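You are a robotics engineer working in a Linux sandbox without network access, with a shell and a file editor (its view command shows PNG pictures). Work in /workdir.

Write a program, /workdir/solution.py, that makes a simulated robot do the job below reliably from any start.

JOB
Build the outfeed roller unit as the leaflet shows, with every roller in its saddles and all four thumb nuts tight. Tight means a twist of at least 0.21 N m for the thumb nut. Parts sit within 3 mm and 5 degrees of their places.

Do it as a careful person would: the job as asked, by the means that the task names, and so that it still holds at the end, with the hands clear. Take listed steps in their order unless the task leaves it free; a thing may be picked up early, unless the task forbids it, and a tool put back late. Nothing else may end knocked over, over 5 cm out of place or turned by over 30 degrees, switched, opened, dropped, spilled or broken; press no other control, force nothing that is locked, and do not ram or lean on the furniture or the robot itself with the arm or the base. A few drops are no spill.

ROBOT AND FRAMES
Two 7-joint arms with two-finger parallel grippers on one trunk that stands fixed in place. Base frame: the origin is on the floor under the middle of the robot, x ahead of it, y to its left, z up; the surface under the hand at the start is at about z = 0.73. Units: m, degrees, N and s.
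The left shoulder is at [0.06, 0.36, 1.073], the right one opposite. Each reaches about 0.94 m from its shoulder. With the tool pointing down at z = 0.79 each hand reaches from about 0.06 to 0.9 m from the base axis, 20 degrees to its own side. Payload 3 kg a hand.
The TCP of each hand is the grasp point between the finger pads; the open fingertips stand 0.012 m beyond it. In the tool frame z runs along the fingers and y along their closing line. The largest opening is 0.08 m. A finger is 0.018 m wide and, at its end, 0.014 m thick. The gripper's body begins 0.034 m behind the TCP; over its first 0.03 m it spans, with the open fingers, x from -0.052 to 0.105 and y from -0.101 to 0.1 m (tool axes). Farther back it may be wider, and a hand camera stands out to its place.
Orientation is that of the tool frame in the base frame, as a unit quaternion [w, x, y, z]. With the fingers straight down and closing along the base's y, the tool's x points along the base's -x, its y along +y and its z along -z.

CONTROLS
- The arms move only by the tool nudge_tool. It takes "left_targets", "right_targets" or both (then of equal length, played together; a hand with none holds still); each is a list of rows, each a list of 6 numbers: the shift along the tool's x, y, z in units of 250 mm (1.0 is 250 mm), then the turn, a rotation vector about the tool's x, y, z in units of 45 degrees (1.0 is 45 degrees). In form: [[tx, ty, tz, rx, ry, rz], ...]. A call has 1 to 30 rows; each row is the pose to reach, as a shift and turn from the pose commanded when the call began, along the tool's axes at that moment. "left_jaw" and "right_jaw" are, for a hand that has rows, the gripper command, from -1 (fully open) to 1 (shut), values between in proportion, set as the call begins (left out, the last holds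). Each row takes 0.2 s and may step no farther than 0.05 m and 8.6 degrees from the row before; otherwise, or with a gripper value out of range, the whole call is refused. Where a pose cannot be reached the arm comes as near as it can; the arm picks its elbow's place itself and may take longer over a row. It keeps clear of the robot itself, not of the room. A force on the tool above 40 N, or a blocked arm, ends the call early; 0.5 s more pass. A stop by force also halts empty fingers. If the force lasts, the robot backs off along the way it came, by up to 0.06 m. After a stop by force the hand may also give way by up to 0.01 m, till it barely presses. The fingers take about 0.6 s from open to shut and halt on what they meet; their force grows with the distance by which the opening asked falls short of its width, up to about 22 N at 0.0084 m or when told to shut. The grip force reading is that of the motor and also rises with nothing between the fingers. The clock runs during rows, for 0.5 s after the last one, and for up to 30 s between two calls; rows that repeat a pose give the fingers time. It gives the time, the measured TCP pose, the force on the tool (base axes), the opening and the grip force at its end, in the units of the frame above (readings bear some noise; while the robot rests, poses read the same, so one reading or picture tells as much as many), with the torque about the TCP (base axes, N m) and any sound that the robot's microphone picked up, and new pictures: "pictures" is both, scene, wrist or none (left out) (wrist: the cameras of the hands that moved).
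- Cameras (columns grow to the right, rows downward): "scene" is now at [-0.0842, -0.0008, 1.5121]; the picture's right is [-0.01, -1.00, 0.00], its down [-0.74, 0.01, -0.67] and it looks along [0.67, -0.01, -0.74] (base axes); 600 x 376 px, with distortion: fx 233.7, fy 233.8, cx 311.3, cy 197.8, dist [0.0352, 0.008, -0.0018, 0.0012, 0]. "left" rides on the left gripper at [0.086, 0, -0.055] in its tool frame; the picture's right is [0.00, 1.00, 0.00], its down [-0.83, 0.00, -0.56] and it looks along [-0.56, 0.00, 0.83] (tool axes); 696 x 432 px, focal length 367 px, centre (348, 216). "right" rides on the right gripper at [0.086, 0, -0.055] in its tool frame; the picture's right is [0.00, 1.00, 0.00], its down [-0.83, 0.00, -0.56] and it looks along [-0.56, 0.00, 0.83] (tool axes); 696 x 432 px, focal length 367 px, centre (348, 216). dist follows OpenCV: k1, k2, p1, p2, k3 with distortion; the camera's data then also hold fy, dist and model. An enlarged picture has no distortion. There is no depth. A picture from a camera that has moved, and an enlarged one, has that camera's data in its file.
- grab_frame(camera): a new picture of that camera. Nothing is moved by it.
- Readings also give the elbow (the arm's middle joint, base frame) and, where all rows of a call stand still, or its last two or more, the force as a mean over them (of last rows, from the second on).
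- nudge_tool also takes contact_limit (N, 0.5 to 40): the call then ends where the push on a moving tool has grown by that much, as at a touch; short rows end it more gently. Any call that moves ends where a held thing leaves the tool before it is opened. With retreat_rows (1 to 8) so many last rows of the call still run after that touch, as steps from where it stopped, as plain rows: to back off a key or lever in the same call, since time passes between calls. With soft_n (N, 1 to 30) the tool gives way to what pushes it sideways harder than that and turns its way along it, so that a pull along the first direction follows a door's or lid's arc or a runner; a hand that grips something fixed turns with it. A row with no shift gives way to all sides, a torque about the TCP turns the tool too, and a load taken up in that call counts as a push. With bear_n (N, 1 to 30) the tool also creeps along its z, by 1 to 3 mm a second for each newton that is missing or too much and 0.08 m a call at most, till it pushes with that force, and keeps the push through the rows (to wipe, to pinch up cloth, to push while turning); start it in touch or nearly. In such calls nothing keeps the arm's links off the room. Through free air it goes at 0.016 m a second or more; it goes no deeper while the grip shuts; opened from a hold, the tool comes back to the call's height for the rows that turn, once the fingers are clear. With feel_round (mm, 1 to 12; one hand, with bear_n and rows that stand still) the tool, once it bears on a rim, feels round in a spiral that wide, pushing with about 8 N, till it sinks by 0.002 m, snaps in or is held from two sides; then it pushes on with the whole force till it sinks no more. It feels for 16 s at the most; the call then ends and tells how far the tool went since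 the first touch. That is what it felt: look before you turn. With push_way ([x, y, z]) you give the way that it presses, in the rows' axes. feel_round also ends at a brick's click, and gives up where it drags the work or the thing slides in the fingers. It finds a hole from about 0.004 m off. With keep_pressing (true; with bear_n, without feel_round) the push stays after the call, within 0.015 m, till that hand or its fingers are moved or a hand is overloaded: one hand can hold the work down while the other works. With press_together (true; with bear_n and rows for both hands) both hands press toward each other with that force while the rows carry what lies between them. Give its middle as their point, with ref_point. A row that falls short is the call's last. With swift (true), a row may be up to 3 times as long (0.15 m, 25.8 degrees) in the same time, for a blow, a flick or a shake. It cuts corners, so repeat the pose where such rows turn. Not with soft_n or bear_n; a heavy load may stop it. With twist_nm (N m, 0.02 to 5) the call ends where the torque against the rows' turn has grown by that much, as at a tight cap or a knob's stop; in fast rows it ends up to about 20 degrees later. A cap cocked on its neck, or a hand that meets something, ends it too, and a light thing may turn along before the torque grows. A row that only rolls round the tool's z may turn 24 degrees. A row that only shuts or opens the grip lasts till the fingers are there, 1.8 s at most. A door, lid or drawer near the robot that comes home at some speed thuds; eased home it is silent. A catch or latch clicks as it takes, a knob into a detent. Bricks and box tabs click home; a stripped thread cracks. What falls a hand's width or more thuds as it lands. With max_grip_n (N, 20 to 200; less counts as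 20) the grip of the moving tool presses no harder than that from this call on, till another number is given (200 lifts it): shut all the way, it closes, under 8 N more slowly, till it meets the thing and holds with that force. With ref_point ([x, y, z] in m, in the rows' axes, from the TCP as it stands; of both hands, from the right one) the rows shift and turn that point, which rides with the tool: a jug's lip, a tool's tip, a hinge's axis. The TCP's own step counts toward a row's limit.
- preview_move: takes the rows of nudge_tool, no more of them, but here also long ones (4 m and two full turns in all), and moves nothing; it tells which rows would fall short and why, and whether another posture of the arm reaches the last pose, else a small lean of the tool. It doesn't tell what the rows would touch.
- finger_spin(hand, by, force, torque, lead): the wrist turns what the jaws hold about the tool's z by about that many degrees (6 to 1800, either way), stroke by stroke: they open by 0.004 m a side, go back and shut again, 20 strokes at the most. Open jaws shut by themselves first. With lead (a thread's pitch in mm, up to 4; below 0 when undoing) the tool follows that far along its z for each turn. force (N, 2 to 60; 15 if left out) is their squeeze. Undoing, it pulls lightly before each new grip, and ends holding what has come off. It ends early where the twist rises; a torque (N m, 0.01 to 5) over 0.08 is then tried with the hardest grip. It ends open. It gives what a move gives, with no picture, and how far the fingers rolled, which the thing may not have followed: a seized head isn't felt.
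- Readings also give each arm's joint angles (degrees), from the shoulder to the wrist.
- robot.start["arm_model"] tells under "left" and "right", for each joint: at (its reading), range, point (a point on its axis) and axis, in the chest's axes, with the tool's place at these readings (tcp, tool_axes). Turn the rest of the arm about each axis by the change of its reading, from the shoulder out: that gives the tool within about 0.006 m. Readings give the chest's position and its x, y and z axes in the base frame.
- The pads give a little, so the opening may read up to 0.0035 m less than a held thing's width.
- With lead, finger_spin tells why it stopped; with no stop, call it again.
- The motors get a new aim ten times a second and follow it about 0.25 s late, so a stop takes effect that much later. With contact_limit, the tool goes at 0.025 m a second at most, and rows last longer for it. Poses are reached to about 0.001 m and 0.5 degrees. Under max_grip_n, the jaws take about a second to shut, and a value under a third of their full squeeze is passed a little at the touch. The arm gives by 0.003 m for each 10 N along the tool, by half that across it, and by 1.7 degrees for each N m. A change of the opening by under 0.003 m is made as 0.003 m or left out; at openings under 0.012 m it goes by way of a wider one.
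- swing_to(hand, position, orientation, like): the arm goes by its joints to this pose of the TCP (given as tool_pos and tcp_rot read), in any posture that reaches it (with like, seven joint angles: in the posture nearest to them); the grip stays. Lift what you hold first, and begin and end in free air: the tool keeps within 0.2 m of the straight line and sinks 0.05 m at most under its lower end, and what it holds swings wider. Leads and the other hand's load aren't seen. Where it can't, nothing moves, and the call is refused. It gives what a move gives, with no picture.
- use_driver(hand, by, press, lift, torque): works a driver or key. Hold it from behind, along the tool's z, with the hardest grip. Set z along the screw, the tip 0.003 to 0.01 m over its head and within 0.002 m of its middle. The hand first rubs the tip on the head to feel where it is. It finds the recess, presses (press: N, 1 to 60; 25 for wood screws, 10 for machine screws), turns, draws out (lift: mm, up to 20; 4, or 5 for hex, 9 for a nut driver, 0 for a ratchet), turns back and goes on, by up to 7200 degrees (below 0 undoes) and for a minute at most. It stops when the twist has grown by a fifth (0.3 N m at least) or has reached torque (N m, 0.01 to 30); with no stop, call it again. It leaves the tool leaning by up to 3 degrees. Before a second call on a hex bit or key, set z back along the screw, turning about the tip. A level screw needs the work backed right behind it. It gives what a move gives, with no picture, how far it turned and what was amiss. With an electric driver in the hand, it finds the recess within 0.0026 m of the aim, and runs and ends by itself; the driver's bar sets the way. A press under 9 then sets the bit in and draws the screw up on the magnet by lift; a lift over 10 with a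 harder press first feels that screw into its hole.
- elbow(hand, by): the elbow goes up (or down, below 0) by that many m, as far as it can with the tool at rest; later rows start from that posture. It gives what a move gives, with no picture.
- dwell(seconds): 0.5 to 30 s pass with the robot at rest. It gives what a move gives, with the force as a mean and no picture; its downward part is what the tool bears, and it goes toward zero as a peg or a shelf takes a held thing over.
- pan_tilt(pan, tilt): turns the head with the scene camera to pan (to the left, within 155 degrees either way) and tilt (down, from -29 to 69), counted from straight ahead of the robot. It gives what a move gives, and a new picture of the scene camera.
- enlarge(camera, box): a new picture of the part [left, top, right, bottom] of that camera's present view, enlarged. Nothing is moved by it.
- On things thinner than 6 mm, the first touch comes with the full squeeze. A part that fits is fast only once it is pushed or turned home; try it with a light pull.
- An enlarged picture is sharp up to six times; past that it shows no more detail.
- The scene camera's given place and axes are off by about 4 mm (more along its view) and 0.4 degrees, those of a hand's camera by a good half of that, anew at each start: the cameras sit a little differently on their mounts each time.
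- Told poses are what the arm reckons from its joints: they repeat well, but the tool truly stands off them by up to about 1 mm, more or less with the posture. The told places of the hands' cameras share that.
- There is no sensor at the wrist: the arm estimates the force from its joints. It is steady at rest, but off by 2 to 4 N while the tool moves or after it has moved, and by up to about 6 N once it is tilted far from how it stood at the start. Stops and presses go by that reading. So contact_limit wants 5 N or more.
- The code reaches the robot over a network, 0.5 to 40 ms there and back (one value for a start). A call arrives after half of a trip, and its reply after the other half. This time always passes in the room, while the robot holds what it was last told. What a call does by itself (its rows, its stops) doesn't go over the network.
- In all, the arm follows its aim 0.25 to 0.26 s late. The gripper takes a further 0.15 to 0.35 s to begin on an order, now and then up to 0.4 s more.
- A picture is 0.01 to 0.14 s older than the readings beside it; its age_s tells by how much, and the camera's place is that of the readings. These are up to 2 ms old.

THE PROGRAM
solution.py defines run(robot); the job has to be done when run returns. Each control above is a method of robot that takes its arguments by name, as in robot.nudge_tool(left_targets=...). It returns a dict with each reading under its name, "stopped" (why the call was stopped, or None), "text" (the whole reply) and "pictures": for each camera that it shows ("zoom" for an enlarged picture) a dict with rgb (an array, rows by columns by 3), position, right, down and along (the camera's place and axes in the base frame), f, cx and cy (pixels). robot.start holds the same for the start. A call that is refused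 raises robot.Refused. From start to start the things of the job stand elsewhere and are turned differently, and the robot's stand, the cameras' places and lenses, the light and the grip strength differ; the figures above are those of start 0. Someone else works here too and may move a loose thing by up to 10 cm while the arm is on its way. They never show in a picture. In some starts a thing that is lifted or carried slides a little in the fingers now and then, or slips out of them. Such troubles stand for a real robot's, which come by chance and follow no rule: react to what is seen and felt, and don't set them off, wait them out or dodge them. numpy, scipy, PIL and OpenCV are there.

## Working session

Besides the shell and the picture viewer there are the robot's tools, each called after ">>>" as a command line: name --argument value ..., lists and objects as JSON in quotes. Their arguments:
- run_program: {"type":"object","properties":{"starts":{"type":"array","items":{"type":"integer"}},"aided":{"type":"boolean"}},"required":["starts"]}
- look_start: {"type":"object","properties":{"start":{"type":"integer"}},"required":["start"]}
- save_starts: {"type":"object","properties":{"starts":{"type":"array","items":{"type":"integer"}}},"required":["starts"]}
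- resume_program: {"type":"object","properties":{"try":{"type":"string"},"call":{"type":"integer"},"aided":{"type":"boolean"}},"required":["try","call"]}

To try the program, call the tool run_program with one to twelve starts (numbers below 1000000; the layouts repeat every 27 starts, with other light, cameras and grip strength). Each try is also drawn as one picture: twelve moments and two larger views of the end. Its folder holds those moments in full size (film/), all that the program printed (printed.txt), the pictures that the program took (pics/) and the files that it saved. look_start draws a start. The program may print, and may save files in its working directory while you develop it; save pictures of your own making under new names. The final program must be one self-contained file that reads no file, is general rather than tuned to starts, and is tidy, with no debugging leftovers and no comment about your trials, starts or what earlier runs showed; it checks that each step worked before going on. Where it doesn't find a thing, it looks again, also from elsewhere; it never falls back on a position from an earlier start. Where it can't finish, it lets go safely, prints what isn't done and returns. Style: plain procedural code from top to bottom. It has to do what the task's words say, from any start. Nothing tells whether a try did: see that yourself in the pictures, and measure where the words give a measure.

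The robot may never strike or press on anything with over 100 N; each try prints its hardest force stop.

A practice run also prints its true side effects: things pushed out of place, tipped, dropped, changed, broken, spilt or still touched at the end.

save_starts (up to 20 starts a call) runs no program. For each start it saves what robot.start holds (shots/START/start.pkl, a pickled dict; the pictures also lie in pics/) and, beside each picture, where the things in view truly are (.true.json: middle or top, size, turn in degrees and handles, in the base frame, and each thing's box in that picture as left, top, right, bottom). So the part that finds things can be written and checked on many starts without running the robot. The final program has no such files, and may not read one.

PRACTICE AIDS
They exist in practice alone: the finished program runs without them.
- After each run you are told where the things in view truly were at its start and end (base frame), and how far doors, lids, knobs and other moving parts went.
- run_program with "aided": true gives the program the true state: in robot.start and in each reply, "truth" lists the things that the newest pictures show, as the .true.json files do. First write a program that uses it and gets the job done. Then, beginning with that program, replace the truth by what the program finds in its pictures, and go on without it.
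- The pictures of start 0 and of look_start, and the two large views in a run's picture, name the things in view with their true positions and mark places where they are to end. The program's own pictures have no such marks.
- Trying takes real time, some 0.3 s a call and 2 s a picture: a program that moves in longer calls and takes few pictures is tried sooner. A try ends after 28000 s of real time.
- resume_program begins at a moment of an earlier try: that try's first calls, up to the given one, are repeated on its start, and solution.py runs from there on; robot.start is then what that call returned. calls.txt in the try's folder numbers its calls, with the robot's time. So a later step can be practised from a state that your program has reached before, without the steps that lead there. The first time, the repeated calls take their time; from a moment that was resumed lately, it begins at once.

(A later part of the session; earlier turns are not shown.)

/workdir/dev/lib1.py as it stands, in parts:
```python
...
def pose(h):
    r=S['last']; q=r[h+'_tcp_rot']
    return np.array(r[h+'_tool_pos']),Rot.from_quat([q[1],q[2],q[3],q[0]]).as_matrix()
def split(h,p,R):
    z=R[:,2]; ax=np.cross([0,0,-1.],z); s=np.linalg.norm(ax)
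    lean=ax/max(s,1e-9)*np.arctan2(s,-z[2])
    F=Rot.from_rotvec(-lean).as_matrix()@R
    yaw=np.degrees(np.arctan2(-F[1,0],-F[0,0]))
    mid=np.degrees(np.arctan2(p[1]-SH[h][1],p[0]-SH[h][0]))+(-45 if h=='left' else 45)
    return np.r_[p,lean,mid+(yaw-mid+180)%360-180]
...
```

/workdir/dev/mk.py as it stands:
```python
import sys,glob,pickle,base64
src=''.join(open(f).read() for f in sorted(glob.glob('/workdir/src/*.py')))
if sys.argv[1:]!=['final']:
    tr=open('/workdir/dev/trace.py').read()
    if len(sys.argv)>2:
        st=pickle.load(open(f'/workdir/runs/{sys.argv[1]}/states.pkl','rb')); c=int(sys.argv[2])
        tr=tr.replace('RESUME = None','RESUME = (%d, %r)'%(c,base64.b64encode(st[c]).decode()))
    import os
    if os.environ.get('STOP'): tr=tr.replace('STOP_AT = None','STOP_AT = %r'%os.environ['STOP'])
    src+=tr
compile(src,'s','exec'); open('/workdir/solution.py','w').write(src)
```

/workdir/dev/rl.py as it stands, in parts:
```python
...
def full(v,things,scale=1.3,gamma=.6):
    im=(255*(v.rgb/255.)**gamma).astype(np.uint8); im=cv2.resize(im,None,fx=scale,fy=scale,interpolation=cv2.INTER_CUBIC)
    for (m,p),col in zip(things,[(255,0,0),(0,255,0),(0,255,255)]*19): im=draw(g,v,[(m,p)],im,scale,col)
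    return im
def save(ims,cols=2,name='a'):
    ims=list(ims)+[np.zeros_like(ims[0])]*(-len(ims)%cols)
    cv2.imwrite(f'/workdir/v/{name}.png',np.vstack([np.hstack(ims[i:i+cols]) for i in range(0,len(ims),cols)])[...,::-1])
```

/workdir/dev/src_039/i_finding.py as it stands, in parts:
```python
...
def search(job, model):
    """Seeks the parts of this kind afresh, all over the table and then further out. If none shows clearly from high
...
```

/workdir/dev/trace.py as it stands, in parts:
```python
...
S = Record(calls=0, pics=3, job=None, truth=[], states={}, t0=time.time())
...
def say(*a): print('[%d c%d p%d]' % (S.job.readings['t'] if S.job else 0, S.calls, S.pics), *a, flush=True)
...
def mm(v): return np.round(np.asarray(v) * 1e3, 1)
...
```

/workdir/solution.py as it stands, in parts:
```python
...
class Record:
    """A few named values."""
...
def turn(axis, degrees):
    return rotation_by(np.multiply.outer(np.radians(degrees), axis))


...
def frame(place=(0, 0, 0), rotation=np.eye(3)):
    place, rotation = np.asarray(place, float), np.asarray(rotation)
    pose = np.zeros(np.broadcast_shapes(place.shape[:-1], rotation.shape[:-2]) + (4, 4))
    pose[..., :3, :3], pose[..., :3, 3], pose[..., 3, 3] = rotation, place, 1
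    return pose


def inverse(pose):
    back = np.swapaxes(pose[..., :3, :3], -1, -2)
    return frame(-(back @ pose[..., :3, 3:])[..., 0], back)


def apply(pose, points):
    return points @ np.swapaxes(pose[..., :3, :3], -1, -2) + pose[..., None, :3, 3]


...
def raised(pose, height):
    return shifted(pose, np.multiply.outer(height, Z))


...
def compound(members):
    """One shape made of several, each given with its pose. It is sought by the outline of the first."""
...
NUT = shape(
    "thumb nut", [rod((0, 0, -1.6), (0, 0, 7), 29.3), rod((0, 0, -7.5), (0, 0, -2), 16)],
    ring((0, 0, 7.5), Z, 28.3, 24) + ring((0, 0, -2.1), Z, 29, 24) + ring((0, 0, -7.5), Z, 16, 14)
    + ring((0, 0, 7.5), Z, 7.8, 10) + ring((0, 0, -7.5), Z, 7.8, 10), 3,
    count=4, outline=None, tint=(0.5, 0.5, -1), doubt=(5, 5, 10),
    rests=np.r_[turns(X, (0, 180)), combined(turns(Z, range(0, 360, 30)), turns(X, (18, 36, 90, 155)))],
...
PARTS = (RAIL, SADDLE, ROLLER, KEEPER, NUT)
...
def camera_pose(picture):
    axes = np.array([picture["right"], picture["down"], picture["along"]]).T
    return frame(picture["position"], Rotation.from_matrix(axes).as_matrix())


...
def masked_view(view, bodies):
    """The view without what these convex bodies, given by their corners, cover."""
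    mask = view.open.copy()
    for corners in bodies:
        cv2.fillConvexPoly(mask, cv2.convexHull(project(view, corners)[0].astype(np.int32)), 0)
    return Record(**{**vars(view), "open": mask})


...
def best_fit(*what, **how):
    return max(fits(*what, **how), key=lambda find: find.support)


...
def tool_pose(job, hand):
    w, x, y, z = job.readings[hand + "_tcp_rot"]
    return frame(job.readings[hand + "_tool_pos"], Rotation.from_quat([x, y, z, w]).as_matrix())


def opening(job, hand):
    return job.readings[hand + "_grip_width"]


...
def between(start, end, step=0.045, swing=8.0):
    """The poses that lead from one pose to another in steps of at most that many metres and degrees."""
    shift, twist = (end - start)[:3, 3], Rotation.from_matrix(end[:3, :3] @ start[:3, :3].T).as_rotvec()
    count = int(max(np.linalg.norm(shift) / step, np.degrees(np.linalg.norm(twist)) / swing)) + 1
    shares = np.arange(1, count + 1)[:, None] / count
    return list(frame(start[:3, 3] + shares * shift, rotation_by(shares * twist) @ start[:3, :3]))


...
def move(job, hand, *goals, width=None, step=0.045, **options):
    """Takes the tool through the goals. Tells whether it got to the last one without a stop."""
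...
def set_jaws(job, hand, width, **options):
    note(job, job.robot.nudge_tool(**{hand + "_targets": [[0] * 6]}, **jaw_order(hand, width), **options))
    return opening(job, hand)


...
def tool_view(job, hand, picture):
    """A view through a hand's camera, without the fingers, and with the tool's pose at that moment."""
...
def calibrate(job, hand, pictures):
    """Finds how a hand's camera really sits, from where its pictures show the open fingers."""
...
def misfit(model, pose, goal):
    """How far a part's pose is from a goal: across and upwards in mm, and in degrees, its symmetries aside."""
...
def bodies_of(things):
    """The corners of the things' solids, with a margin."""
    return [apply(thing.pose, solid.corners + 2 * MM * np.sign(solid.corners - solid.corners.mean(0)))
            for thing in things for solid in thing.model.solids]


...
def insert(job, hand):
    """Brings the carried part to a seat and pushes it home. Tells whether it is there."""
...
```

View /workdir/v/end_nuts.png

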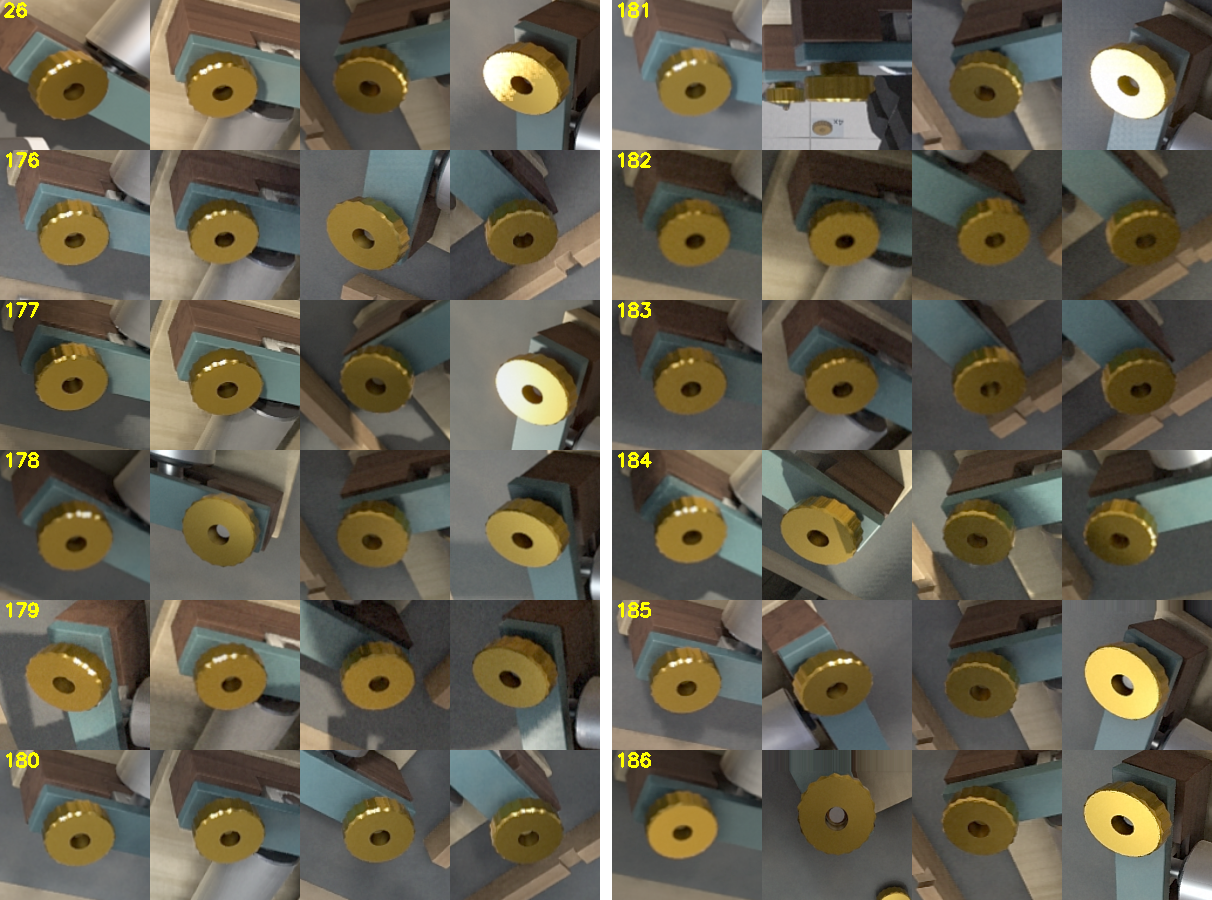

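```bash
cd /workdir && cat > /tmp/endcheck2.py <<'EOF'
import sys, glob, json, os, numpy as np, cv2, pickle
from PIL import Image
sys.path.insert(0,'/workdir')
import solution as S
run=sys.argv[1]
units=json.load(open(sys.argv[2]))
mount=S.frame((0.086,0,-0.055),S.Rotation.from_matrix(np.array([[0,1,0],[-0.83,0,-0.56],[-0.56,0,0.83]]).T).as_matrix())
def load(f):
    m=json.load(open(f[:-4]+'.json')); m['rgb']=np.array(Image.open(f).convert('RGB')); return m
whole=S.compound([(S.BASE,np.eye(4))]+[(m,s) for m in S.PARTS[:4] for s in m.seats])
for st,(x,y,yaw) in units.items():
    d=f'runs/{run}_start{st}/pics'
    files=sorted([f for f in glob.glob(d+'/*.png') if f.endswith(('left.png','right.png'))], key=lambda f:int(os.path.basename(f).split('_')[0]))
    metas=[json.load(open(f[:-4]+'.json')) for f in files]
    base=S.frame((x,y,0.757),S.turn(S.Z,yaw))
    info=[]
    for seat in S.NUT.seats:
        goal=base@seat
        # the last pair of views that the program took from just over this nut
        idx=[i for i,m in enumerate(metas[:-1]) if np.linalg.norm((S.camera_pose(m)@S.inverse(mount))[:3,3]-goal[:3,3]-(0,0,0.05))<0.012]
        i=idx[-1]; hand='left' if 'left' in files[i] else 'right'
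        pics=[load(files[i]),load(files[i+1])]
        job=S.Record(shots={hand:[]},mounts={hand:mount},corrections={},readings={hand+'_grip_width':0.08})
        S.calibrate(job,hand,pics)
        views=[S.tool_view(job,hand,p) for p in pics]
        around=[S.masked_view(v,S.bodies_of([S.Record(model=S.NUT,pose=goal)])) for v in views]
        u=S.best_fit(around,whole,[base],reaches=(4,3,2,1.2,0.8,0.7),trust=(3,3,3,0.1,0.1,0.6))
        g=u.pose@seat
        f=S.best_fit(views,S.NUT,[g,S.raised(g,0.004),S.raised(g,0.008)])
        info.append('%4.1f/%4.1f/%3.1f(%2d)'%(*S.misfit(S.NUT,f.pose,g),100*f.support))
    # searches near a lost part: runs of views from 0.2 m over the table
    z=np.array([m['position'][2] for m in metas]); near=abs(z-0.930)<0.004
    runs=[(int(os.path.basename(files[i]).split('_')[0])) for i in range(len(z)-2) if near[i] and near[i+1] and (i==0 or not near[i-1]) and (i<2 or not near[i-2])]
    print(st,*info,'near-searches at',runs)
EOF
python3 /tmp/endcheck2.py 040 /tmp/u040.json
```

```text
26  0.1/ 0.9/3.9(74)  0.8/ 0.8/2.8(77)  1.2/-0.6/1.8(75)  2.4/-0.4/2.3(72) near-searches at [453, 856, 896]
176  0.9/ 0.9/2.6(77)  0.3/ 0.4/2.6(77)  0.3/ 0.2/2.2(77)  0.2/ 0.2/1.8(74) near-searches at [316, 476]
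177  0.5/-0.5/2.0(79)  0.6/ 0.7/3.1(78)  0.7/ 0.8/2.9(74)  4.0/-0.4/3.2(77) near-searches at [270, 527]
178  0.5/ 0.2/1.8(74)  1.6/ 0.4/2.0(71)  0.3/-0.8/1.1(79)  2.3/-1.1/2.1(69) near-searches at [373]
179  1.1/-0.1/2.0(73)  0.8/-0.8/2.1(72)  1.4/-2.0/2.7(73)  1.3/-1.6/2.1(73) near-searches at [549, 646]
180  1.1/-0.5/1.8(78)  1.3/-0.6/2.3(75)  0.4/ 0.3/2.0(74)  1.9/-1.1/1.0(77) near-searches at []
181  0.8/ 0.4/3.0(74)  1.0/-0.1/2.9(75)  0.3/ 0.5/2.3(77)  0.8/ 0.0/1.8(74) near-searches at []
182  0.2/ 0.2/1.5(72)  0.3/-0.4/1.5(68)  1.2/ 0.7/1.5(67)  0.2/-0.3/2.2(72) near-searches at [434, 652, 897]
183  1.4/ 0.6/2.1(74)  0.1/-0.1/1.9(72)  0.6/ 0.7/1.9(71)  1.1/-0.2/2.3(73) near-searches at [519]
184  1.0/ 0.4/2.1(76)  1.2/ 0.2/2.5(76)  0.6/-0.6/1.8(75)  1.7/-0.2/1.6(75) near-searches at []
185  0.5/-0.3/1.3(75)  2.7/-0.9/2.9(74)  0.7/-0.9/1.5(72)  1.1/-0.2/2.0(77) near-searches at [333, 705, 912, 1053]
186  0.2/ 0.4/0.9(75)  0.2/ 0.2/4.8(71)  0.5/-0.3/1.9(75)  0.9/-0.7/3.7(70) near-searches at []
```

```bash
cd /workdir && cat > /tmp/lost.py <<'EOF'
import sys, glob, json, os, numpy as np, cv2
from PIL import Image
run=sys.argv[1]
tiles=[]
for d in sorted(glob.glob(f'runs/{run}_start*')):
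    st=d.split('start')[1]
    files=sorted([f for f in glob.glob(d+'/pics/*.png') if f.endswith(('left.png','right.png'))], key=lambda f:int(os.path.basename(f).split('_')[0]))
    z=np.array([json.load(open(f[:-4]+'.json'))['position'][2] for f in files]); near=abs(z-0.930)<0.004
    for i in range(2,len(z)-2):
        if near[i] and near[i+1] and not near[i-1] and not near[i-2]:
            pair=[]
            for j in (i-2,i-1):
                im=np.array(Image.open(files[j]).convert('RGB').resize((232,144)))
                im=np.uint8(255*(im/255.)**0.7)
                cv2.putText(im,f'{st}:{os.path.basename(files[j])[:-4]}',(3,14),0,0.45,(255,255,0),1); pair.append(im)
            tiles.append(np.hstack(pair+[np.full((144,6,3),255,np.uint8)]))
while len(tiles)%3: tiles.append(tiles[0]*0)
Image.fromarray(np.vstack([np.hstack(tiles[i:i+3]) for i in range(0,len(tiles),3)])).save('v/lost.png')
EOF
python3 /tmp/lost.py 040
```

```text
(no output)
```

View /workdir/v/lost.png

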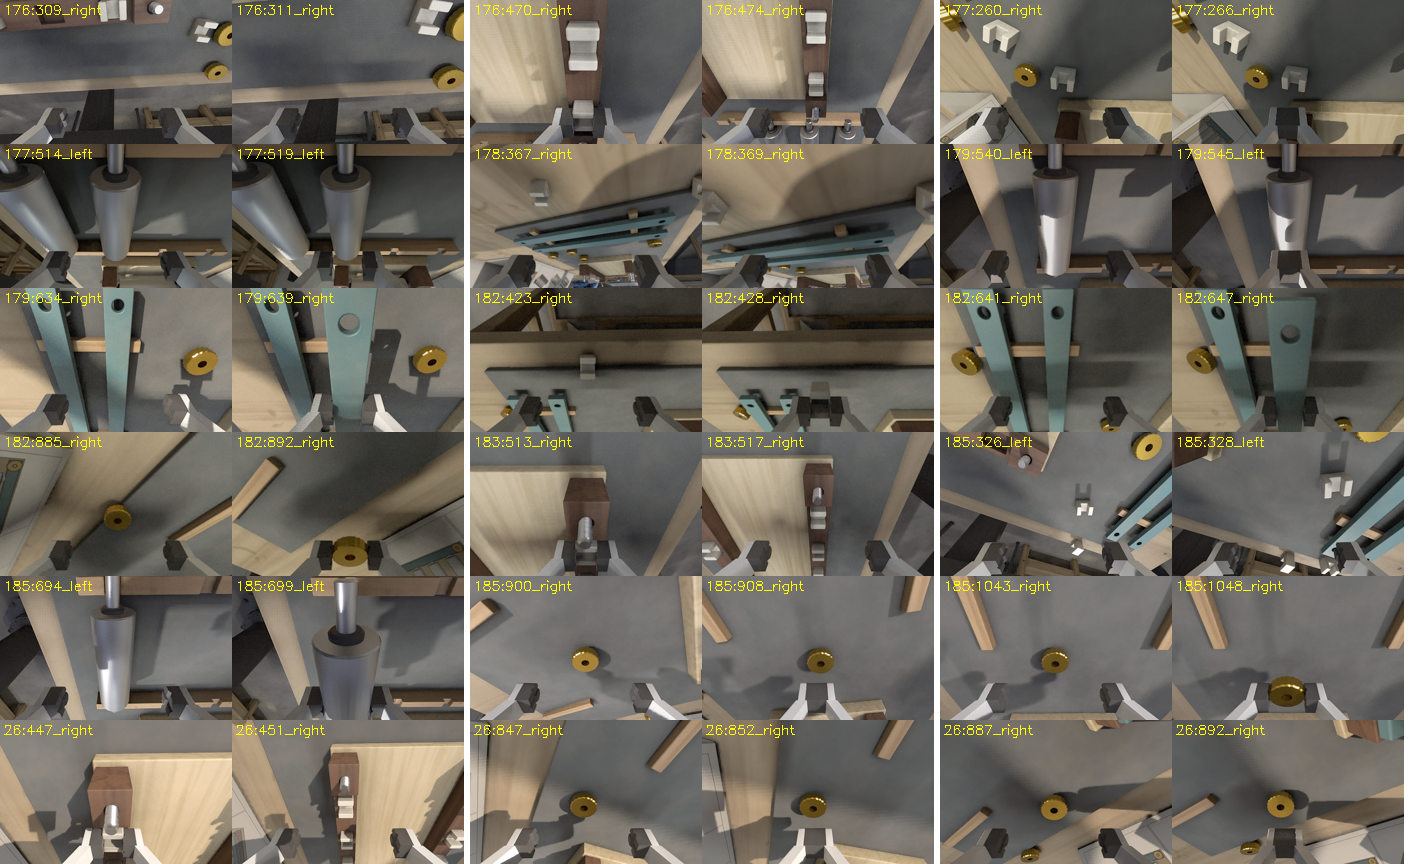

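```bash
cd /workdir && ls dev/h_*.py && for f in dev/h_*.py; do echo "== $f"; head -30 $f | cut -c1-170; done | head -230; cat dev/trace.py | head -120
```

```text
dev/h_drag.py
dev/h_keeper.py
dev/h_roller.py
dev/h_shift.py
dev/h_spin.py
dev/h_twist.py
== dev/h_drag.py

def put_nut(job, along):
    for nut in sorted(loose_parts(job, NUT), key=lambda n: (-round(n.pose[2, 2], 1), distance(n.pose, job.base.pose)))[:3]:
        rough = plan_grip(job, nut, HANDS)
        if rough is None or lean_of(rough.pose) > 3: continue
        hand = job.hand = rough.hand
        plan = plan_grip(job, nut, [hand]) if look_closely(job, nut, rough) else None
        if plan is None or not take(job, nut, plan): continue
        carrying_view(job, hand)
        goals = job.base.pose @ frame(np.array([(s * along, 0, 7.5) for s in (-1, 1)]) * MM)
        goals = combined(goals, frame(rotation=turns(Z, (90, 270)))) @ frame(rotation=DOWN) @ frame(-nut.held[:3, 3])
        goal = goals[strain(job, hand, goals).argmin()]
        travel(job, hand, raised(goal, .05))
        far = carrying_view(job, hand)
        if far is None: set_down(job, hand); continue
        old = job.base.pose; measure_unit(job, [far]); goal = job.base.pose @ inverse(old) @ goal
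        move(job, hand, raised(goal, .004)); move(job, hand, raised(goal, -.001), contact_limit=7)
        part, pose = job.load, tool_pose(job, hand)
        set_jaws(job, hand, part.width + .008); part.pose, job.load = pose @ part.held, None; job.things.append(part); check(job, hand, part)
        say('PUT', mm(apply(inverse(job.base.pose), part.pose[None, :3, 3])))
        return part
def forced_drag(job, part):
    keep = plan_grip; globals()['plan_grip'] = lambda *a: None
    before = part.pose; say('== forced', part.model.name, 'try 0 at', mm(before[:3, 3]).astype(int), 'up', before[2, :3].round(1))
    drag(job, part); globals()['plan_grip'] = keep
    say('DRAGGED', part.model.name, part in job.things, mm((part.pose - before)[:3, 3]), part.pose[2, :3].round(2))
wrap('move', lambda r, c, job, h, *a, **k: k.get('step') == .004 and say('   dragforce', r, job.readings[h + '_contact_force']))
== dev/h_keeper.py

real_fit_all = fit_all
def fit_all(job, model): return model in (SADDLE, ROLLER) or (model is not NUT and real_fit_all(job, model))
real_push, real_insert = push_home, insert
TESTS = {'keeper strip': [(0, 0, .7), (2.3, 0, 0), (0, 2.3, 0), (0, 0, -.7), (-1.5, -1.5, .5), (0, 0, 1.1), (0, 0, -1.1), (0, -2, .3)], 'side rail': [(0, 0, 1), (0, 1.2, 
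S.off = None
def push_home(job, hand, seat, depth):
    x, y, a = S.off or (0, 0, 0); S.off = None
    say('TEST', x, y, a)
    grip = (seat @ inverse(job.load.held))[:3, 3] * (1, 1, 0) + seat[:3, 3] * Z
    change = frame(grip + seat[:3, :3] @ (x * MM, y * MM, 0), turn(Z, a)) @ frame(-grip)
    real_push(job, hand, change @ seat, depth)
def insert(job, hand):
    part = job.load; tests = TESTS[part.model.name]
    for _ in range(4 if part.model is KEEPER else 3):
        if not tests or plan_seat(job, hand) is None: break
        S.off = tests.pop(0)
        if not real_insert(job, hand): return False
        T = min((t for t in S.truth if part.model.name in t['name']), key=lambda t: np.linalg.norm(part.pose[:3, 3] - t['centre']))
        say('RESULT true', T['centre'], T['tilt'])
        move(job, hand, raised(tool_pose(job, hand), part.model.entry + 0.012))
    return real_insert(job, hand)
== dev/h_roller.py

real_fit_part = fit_part
def fit_part(job, part):
    if part.model is ROLLER:
        k = 4 - len(free_seats(job, ROLLER)) if part.tries == 0 else 3
        ROLLER.holds = [((x, 0, 0), Y, 36, 6) for x in [(28, -28), (42, -42), (0,), (0,)][k]]
    real_fit_part(job, part)
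== dev/h_shift.py

luck = np.random.default_rng()
def corrupt(job):
    a = luck.uniform(0, 360)
    change = frame(turn(Z, a) @ X * luck.uniform(.012, .03), turn(Z, luck.uniform(-5, 5)))
    put_base(job, job.base.pose @ change); say('  CORRUPT', mm(change[:3, 3]), rv(change[:3, :3]))
real_measure_unit = measure_unit
S.corrupted = 0
def measure_unit(job, views):
    if S.corrupted < 2 and luck.random() < .02 and not job.in_doubt:
        S.corrupted += 1; corrupt(job)
    return real_measure_unit(job, views)
== dev/h_spin.py

real_fit_all = fit_all
def fit_all(job, model): return model in (SADDLE, ROLLER) or real_fit_all(job, model)
real_tighten = tighten
def tighten(job, nut):
    real_tighten(job, nut)
    if not nut.tight: return
    def J(tag): say('ESC', tag, job.readings['stopped'], job.readings[hand + '_joint angles'], job.readings[hand + '_elbow'], mm(tool_pose(job, hand)[:3, 3]))
    for k in range(2):
        poses = within_reach(job, frame(nut.pose[:3, 3])) @ frame((9.8 + 2 * k) * MM * Z, tool_turn(np.arange(0, 360, 15)))
        hand = job.hand = 'right' if strain(job, 'right', poses).min() < 8 else job.hand
        goal = poses[np.argmin(abs(posture(job, hand, poses)[:, 6] - ROLL_TO_SPIN))]
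        if not travel(job, hand, raised(goal, 0.025), 0.044) or not move(job, hand, goal, contact_limit=8): continue
        spin(job, hand); J('spun')
        if move(job, hand, raised(tool_pose(job, hand), 0.04)): continue
        J('stuck')
        say(job.robot.preview_move(**{hand + '_targets': [[0, 0, -0.1, 0, 0, 0]]})['text'])
        r = note(job, job.robot.elbow(hand=hand, by=0.3)); J('elbow'); say(r['text'][-300:])
        if move(job, hand, raised(tool_pose(job, hand), 0.04)): J('free'); continue
        for s in (-1, 1):
            r = note(job, job.robot.nudge_tool(**{hand + '_targets': [[0, 0, 0, 0, 0, s * .1]]})); J('roll'); say(r['text'][-300:])
        if move(job, hand, raised(tool_pose(job, hand), 0.04)): J('free'); continue
        for d in ((0, -.02, .01), (.02, 0, .01), (-.02, 0, .01), (0, .02, .01)):
            if move(job, hand, shifted(tool_pose(job, hand), d)): J('free %s' % (d,)); break
        else:
            over = raised(tool_pose(job, hand), 0.1)
            try: note(job, job.robot.swing_to(hand=hand, position=over[:3, 3].tolist(), orientation=job.readings[hand + '_tcp_rot'])); J('swung')
            except job.robot.Refused as e: say('ESC refused', e)
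== dev/h_twist.py

real_fit_all = fit_all
def fit_all(job, model):
    return model in (SADDLE, ROLLER) or real_fit_all(job, model)
real_tighten = tighten
def tighten(job, nut):
    if reach_for(job, nut): stands_fast(job, job.hand); check(job, job.hand, nut)
    real_tighten(job, nut)
    if reach_for(job, nut): stands_fast(job, job.hand); check(job, job.hand, nut)


import pickle, time, traceback
np.set_printoptions(precision=1, suppress=True, linewidth=200)
S = Record(calls=0, pics=3, job=None, truth=[], states={}, t0=time.time())
MODELS = {m.name: m for m in (*PARTS, BASE, MAT, RACK, STICKS, LEAFLET)}
def support(*a): return judged(*a).support
def say(*a): print('[%d c%d p%d]' % (S.job.readings['t'] if S.job else 0, S.calls, S.pics), *a, flush=True)
class Proxy:
    def __init__(s, r): s.r = r; s.start = r.start; s.Refused = r.Refused
    def __getattr__(s, n):
        f = getattr(s.r, n)
        def call(**k):
            try: r = f(**k)
            except s.Refused as e:
                say('   REFUSED', n, str(e)[:60], np.round(k.get('position', 0), 2), np.round(k.get('like', 0)), S.job.readings[k.get('hand', 'left') + '_joint angles']); raise
            S.calls += 1; S.pics += len(r.get('pictures') or {})
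            if r.get('pictures') and r.get('truth'): S.truth = r['truth']
            if k.get('feel_round'): say('   felt', mm([v for q, v in r.items() if 'first touch' in q]), (r['stopped'] or '')[28:70])
            elif r.get('stopped'): say('   STOP', n, r['stopped'][:150])
            if 'sound' in r['text'].lower() or 'thud' in r['text']: say('   SOUND', [l for l in r['text'].splitlines() if 'sound' in l.lower() or 'thud' in l])
            if n == 'finger_spin': say('   spin', r.get('fingers rolled'), r.get('strokes'))
            return r
        return call
def wrap(name, after=None, before=None):
    f = globals()[name]
    def w(*a, **k):
        c = before(*a, **k) if before else None
        r = f(*a, **k)
        if after: after(r, c, *a, **k)
        return r
    globals()[name] = w
def mm(v): return np.round(np.asarray(v) * 1e3, 1)
def rv(R): return np.round(Rotation.from_matrix(R).as_rotvec(degrees=True), 1)
def terr(part):
    T = [t for t in S.truth if part.model.name.split()[-1] in t['name']]
    if not T: return ''
    e = min((part.pose[:3, 3] - t['centre'] for t in T), key=np.linalg.norm)
    return 'terr %s' % mm(e) if np.linalg.norm(e) < .03 else 'terr -'
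def pack(job):
    d = {k: v for k, v in vars(job).items() if k not in ('robot', 'things', 'base', 'shots', 'lenses', 'readings', 'load')}
    d['things'] = [{**vars(t), 'model': t.model.name} for t in job.things]
    d['lenses'] = {h: {**vars(l), 'levels': None, 'open': cv2.imencode('.png', l.open)[1]} for h, l in job.lenses.items()}
    return pickle.dumps(d)
def unpack(robot, blob):
    d = pickle.loads(blob)
    job = Record(**d); job.robot = robot; job.readings = dict(robot.start); job.load = None; job.shots = {h: [] for h in HANDS}
    job.things = [Record(**{**t, 'model': MODELS[t['model']]}) for t in d['things']]; job.base = things_of(job, BASE)[0]
    job.lenses = {h: Record(**{**l, 'open': cv2.imdecode(l['open'], 0)}) for h, l in d['lenses'].items()}
    return job
def b_fit(job, part):
    S.states[S.calls] = pack(job)
    say('==', part.model.name, 'try', part.tries, 'at', mm(part.pose[:3, 3]).astype(int), 'up', part.pose[2, :3].round(1), 'real %.0f' % (time.time() - S.t0))
wrap('fit_part', before=b_fit)
wrap('park', before=lambda job, h: setattr(S, 'job', job))
wrap('plan_grip', lambda p, c, job, part, hands: (p is None or len(hands) == 1) and say(' grip', None if p is None else '%s c%.1f w%.0f+%.0f lean %.0f held %s' % (p.hand, p.cost, p.width * 1e3, (p.opening - p.width) * 1e3, lean_of(p.pose), mm(p.held[:3, 3]))))
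wrap('find_again', lambda r, c, job, v, part, *a: say(' found', r, 'seat', part.seat, 'sup %.2f' % support(v, part.model, part.pose, others_than(job, part)), 'moved', mm((part.pose - c)[:3, 3]), terr(part)), lambda job, v, part, *a: part.pose)
wrap('look_closely', lambda r, c, job, *a: r or say(' take False (look)'))
wrap('plan_seat', lambda r, c, job, h: r is None and say('  noseat', mm(job.load.held[:3, 3]), rv(job.load.held[:3, :3])))
wrap('measure_load', lambda r, c, job, h, v: say('  load', r, 'w%.1f' % (opening(job, h) * 1e3), 'sup %.2f' % support([in_tool_frame(v)], job.load.model, job.load.held, (), .3 * MM), 'd', mm((job.load.held - c)[:3, 3]), rv(job.load.held[:3, :3] @ c[:3, :3].T)), lambda job, h, v: job.load.held)
wrap('measure_unit', lambda r, c, job, v: say('  unit', r, mm((job.base.pose - c)[:3, 3]), np.round(Rotation.from_matrix(job.base.pose[:3, :3] @ c[:3, :3].T).as_rotvec(degrees=True), 2).tolist()), lambda job, v: job.base.pose)
def a_move(r, c, job, h, *g, **k):
    p = tool_pose(job, h); e = mm((p - g[-1])[:3, 3])
    if not r or (k.get('contact_limit') and 0 < e[2] + 1 < 99) or abs(e).max() > 2.5 or angle_of(p[:3, :3].T @ g[-1][:3, :3]) > 1: say('   move', h, r, 'err', e, rv(p[:3, :3] @ g[-1][:3, :3].T), 'goal', mm(g[-1][:3, 3]).astype(int), 'lean %.0f' % lean_of(g[-1]), job.readings[h + '_joint angles'])
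wrap('move', a_move)
for n in ('insert', 'take', 'set_down', 'tighten', 'search', 'search_near'): wrap(n, lambda r, c, job, *a, n=n: say(' ' + n, r))
wrap('survey', lambda r, c, job, *a: say('survey', r, [(m.name[:3], [int(100 * getattr(t, 'support', 0)) for t in things_of(job, m)]) for m in MODELS.values()]))
wrap('add_part', lambda r, c, job, v, f, l: c < len(job.things) and S.states and say(' added', f.model.name, mm(f.pose[:3, 3]).astype(int), '%.2f' % f.support, terr(f)), lambda job, v, f, l: len(job.things))
S.log = []
def tag(v, c, job, h): v.n = S.pics
wrap('snap', tag)
def pv(v): return {**vars(v), 'levels': None, 'open': cv2.imencode('.png', v.open)[1]}
def pt(ts): return [{**vars(t), 'model': t.model.name} for t in ts]
wrap('measure_unit', before=lambda job, vs: S.log.append(('unit', [pv(v) for v in vs], pt(job.things), S.truth, job.load and job.load.model.name, job.hand)))
wrap('measure_load', before=lambda job, h, v: S.log.append(('load', [pv(v)], pt(job.things), S.truth, pt([job.load])[0], h)))
wrap('find_again', before=lambda job, vs, part, *a: S.log.append(('again', [pv(v) for v in vs], pt(job.things), S.truth, job.things.index(part), job.hand)))
RESUME = None
STOP_AT = None
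plain_fit_all = fit_all
def fit_all(job, model): return model.name != STOP_AT and plain_fit_all(job, model)
plain_run = run
def run(robot):
    robot = Proxy(robot)
    if RESUME:
        import base64
        S.calls = RESUME[0]; S.job = unpack(robot, base64.b64decode(RESUME[1]))
        globals().update(new_job=lambda r: S.job, overview=lambda job: None, calibrate=lambda *a: None)
        real = survey
        def first(job, *a):
            globals()['survey'] = real
            return True
        globals()['survey'] = first
    try: plain_run(robot)
    except Exception: print(traceback.format_exc())
    pickle.dump(S.states, open('states.pkl', 'wb')); pickle.dump(S.log, open('log.pkl', 'wb'))
    say('END real %.0f' % (time.time() - S.t0))
    print(' ' * 3000)
for n in ('go_round', 'sway'): wrap(n, lambda r, c, job, h, *a, n=n: say('  ', n, mm((tool_pose(job, h) - c)[:3, 3]), job.readings[h + '_contact_force']), lambda job, h, *a, **k: tool_pose(job, h))
wrap('caught_ends', lambda r, c, job, h, seat: say('   ends', mm(r[0][:, 2] - seat[2, 3] - job.load.model.entry)))
wrap('push_home', lambda r, c, job, h, seat, d: say('   pushed', np.round(misfit(job.load.model, tool_pose(job, h) @ job.load.held, seat), 1)))
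def loud(name):
    f = globals()[name]
    def w(*a, **k):
        try: return f(*a, **k)
        except Exception: print(traceback.format_exc()); raise
    globals()[name] = w
loud('build')
wrap('spin', lambda r, c, job, h: say('   joints', c, job.readings[h + '_joint angles']), lambda job, h: job.readings[h + '_joint angles'])
def b_fast(job, h): S.widths = []
wrap('move', lambda r, c, job, h, *a, **k: getattr(S, 'widths', []).append((round(opening(job, h) * 1e3, 1), job.readings[h + '_moment'][2])))
wrap('stands_fast', lambda r, c, job, h: say('   fast', r, [w for w, m in S.widths], [m for w, m in S.widths], job.readings[h + '_joint angles'][6]), b_fast)
wrap('find_unit', lambda r, c, job, v: say(' find_unit', r, c is not None and mm((job.base.pose - c)[:3, 3])), lambda job, v: job.base and job.base.pose)
wrap('plan_drag', lambda p, c, job, part, hands: say(' dragplan', p and '%s c%.1f off %s way %s' % (p.hand, p.cost, mm((p.pose - part.pose)[:3, 3]), mm(p.way))))
```

```bash
cd /workdir && cat > /tmp/slipstats.py <<'EOF'
import glob,re,collections
C=collections.Counter(); n=0
for f in sorted(glob.glob('runs/03[0-9]_start*/printed.txt')):
    L=open(f).read().splitlines(); n+=1
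    kind=None; phase=0
    for i,l in enumerate(L):
        m=re.search(r'== (\w+ \w+|\w+) try',l)
        if m: kind=m.group(1); phase='lift'
        if re.search(r'\] +take True',l): phase='carry0'
        elif re.search(r'\] +load True',l) and phase.startswith('carry'): phase='carry%d'%(int(phase[5:])+1)
        if 'noseat' in l: phase='setdown'
        if 'held thing left' in l:
            C[(kind,phase,'swing' if 'swing_to' in l else 'nudge')]+=1
print(n); 
for k,v in sorted(C.items(),key=lambda kv:-kv[1]): print(v,k)
EOF
python3 /tmp/slipstats.py; cat dev/brief.py
```

```text
75
19 ('thumb nut', 'lift', 'nudge')
6 ('thumb nut', 'carry1', 'swing')
6 ('roller', 'carry1', 'nudge')
6 ('roller', 'lift', 'nudge')
4 ('side rail', 'setdown', 'nudge')
4 ('thumb nut', 'carry1', 'nudge')
4 ('thumb nut', 'setdown', 'swing')
3 ('saddle', 'carry1', 'swing')
2 ('saddle', 'lift', 'nudge')
2 ('side rail', 'carry1', 'nudge')
2 ('keeper strip', 'carry1', 'nudge')
2 ('side rail', 'lift', 'nudge')
1 ('saddle', 'setdown', 'swing')
1 ('side rail', 'carry0', 'nudge')
1 ('thumb nut', 'setdown', 'nudge')
1 ('roller', 'carry1', 'swing')
1 ('saddle', 'carry4', 'nudge')
1 ('keeper strip', 'lift', 'nudge')
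1 ('side rail', 'setdown', 'swing')
import sys,re
for run in sys.argv[1:]:
    out=[];cur=None
    for l in open(f'/workdir/runs/{run}/printed.txt'):
        l=l.rstrip()
        if not l: continue
        m=re.match(r'\[(\d+) c(\d+) p(\d+)\] +(.*)',l)
        if not m: out.append('\n'+l[:200]); continue
        t,c,p,s=m.groups()
        if s.startswith('=='):
            k=re.match(r'== (.*) try (\d+) at \[(.*?)\] up \[(.*?)\]',s); u=[float(x) for x in k[4].split()]
            out.append('\nc%s %s%s (%s)%s'%(c,k[1].split()[-1][:3],'#'+k[2] if k[2]!='0' else '',','.join(k[3].split()),'' if u[2]>.9 else ' u%.1f'%u[2]))
        elif s.startswith('grip None'): out.append(' NOGRIP')
        elif s.startswith('grip'): k=s.split(); out.append(' %s %s %s l%s'%(k[1][0],k[2],k[3],k[5]))
        elif s.startswith('found False'): out.append(' LOST:p'+p)
        elif s.startswith('found True seat') and 'None' not in s: out.append(' S'+s.split()[3])
        elif s.startswith('take False'): out.append(' notake:p'+p)
        elif s.startswith('load False'): out.append(' load!%s:p%s'%(s.split()[2],p))
        elif s.startswith('unit False'): out.append(' unit!:p'+p)
        elif s.startswith('insert False'): out.append(' noins:p'+p)
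        elif s.startswith('set_down'): out.append(' down')
        elif s.startswith('search'): out.append(' searched')
        elif s.startswith('added'): out.append(' +%s%s'%(s.split(' [')[0].split()[-1][:3],'?' if 'terr -' in s else ''))
        elif s.startswith('spin'): out.append(' sp%s'%s.split()[1].split('.')[0])
        elif s.startswith('STOP finger_spin') and 'torque asked' not in s: out.append(' SPINSTOP['+s[17:60]+']')
        elif s.startswith('move') and ' False' in s:
            e=[float(x) for x in re.search(r'err \[(.*?)\]',s)[1].split()]
            if max(map(abs,e))>3: out.append(' e(%d,%d,%d)'%tuple(map(round,e)))
        elif s.startswith('STOP') and 'changed by as much' not in s and 'finger_spin' not in s: out.append(' STOP['+s[5:70]+']')
        elif s.startswith('felt'): out.append(' felt(%s)'%','.join('%d'%round(float(x)) for x in re.findall(r'-?[\d.]+',s.split(']')[0])))
        elif s.startswith(('sway','go_round')): out.append(' '+s.split()[0])
        elif s.startswith('SOUND'): out.append(' '+s[:60])
        elif s.startswith('fast False'): out.append(' LOOSE')
        elif s.startswith('CORRUPT'): out.append(' CORRUPT')
        elif s.startswith('find_unit') and len(out)>1: out.append(' '+s)
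        elif s.startswith(('PUT','dragplan')): out.append(' '+re.sub(' +',' ',s))
        elif s.startswith('REFUSED'): out.append(' REF')
        elif s.startswith('noseat'): out.append(' noseat')
        elif s.startswith('survey'): out.append('\n'+re.sub(r"[',()]",'',s)[:170])
        elif s.startswith('END'): out.append('\n'+s)
    txt=''.join(out).split('\n'); res=[]; n=0
    for l in txt:
        if re.fullmatch(r'c\d+ \w+ \([-\d,]+\)( sw)*( [lr] c[\d.]+ w[\d+]+ l\d+)( sw)*( S\d| sp\d+| sw)+',l): n+=1; continue
        res.append(l)
    print('##',run,'(%d plain)'%n,'\n'.join(res))
```

```bash
cd /workdir && cat > dev/h_drop.py <<'EOF'

luck = np.random.default_rng()
real_swing_over = swing_over
S.drops = {}
ODDS = {'side rail': .08, 'saddle': .09, 'roller': .2, 'keeper strip': .12, 'thumb nut': .25}
def swing_over(job, hand, goal):
    part = job.load
    if part is None or opening(job, hand) < .005 or S.drops.get(part.model.name, 0) >= (1 if part.model.outline else 2) or luck.random() > ODDS[part.model.name]:
        return real_swing_over(job, hand, goal)
    way = between(tool_pose(job, hand), goal, .005, 2)
    if not real_swing_over(job, hand, way[int(luck.uniform(.3, 1) * len(way))]): return False
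    S.drops[part.model.name] = S.drops.get(part.model.name, 0) + 1
    say('PUT DROP', mm(apply(inverse(job.base.pose), (tool_pose(job, hand) @ part.held)[None, :3, 3]))[0].astype(int))
    set_jaws(job, hand, part.width + .012); move(job, hand, tool_pose(job, hand)); set_jaws(job, hand, 0)
    job.readings['stopped'] = 'dropped'
    return False
EOF
python3 dev/mk.py && cat dev/h_drop.py >> solution.py && python3 -c "import ast;ast.parse(open('solution.py').read())"
```

```text
(no output)
```

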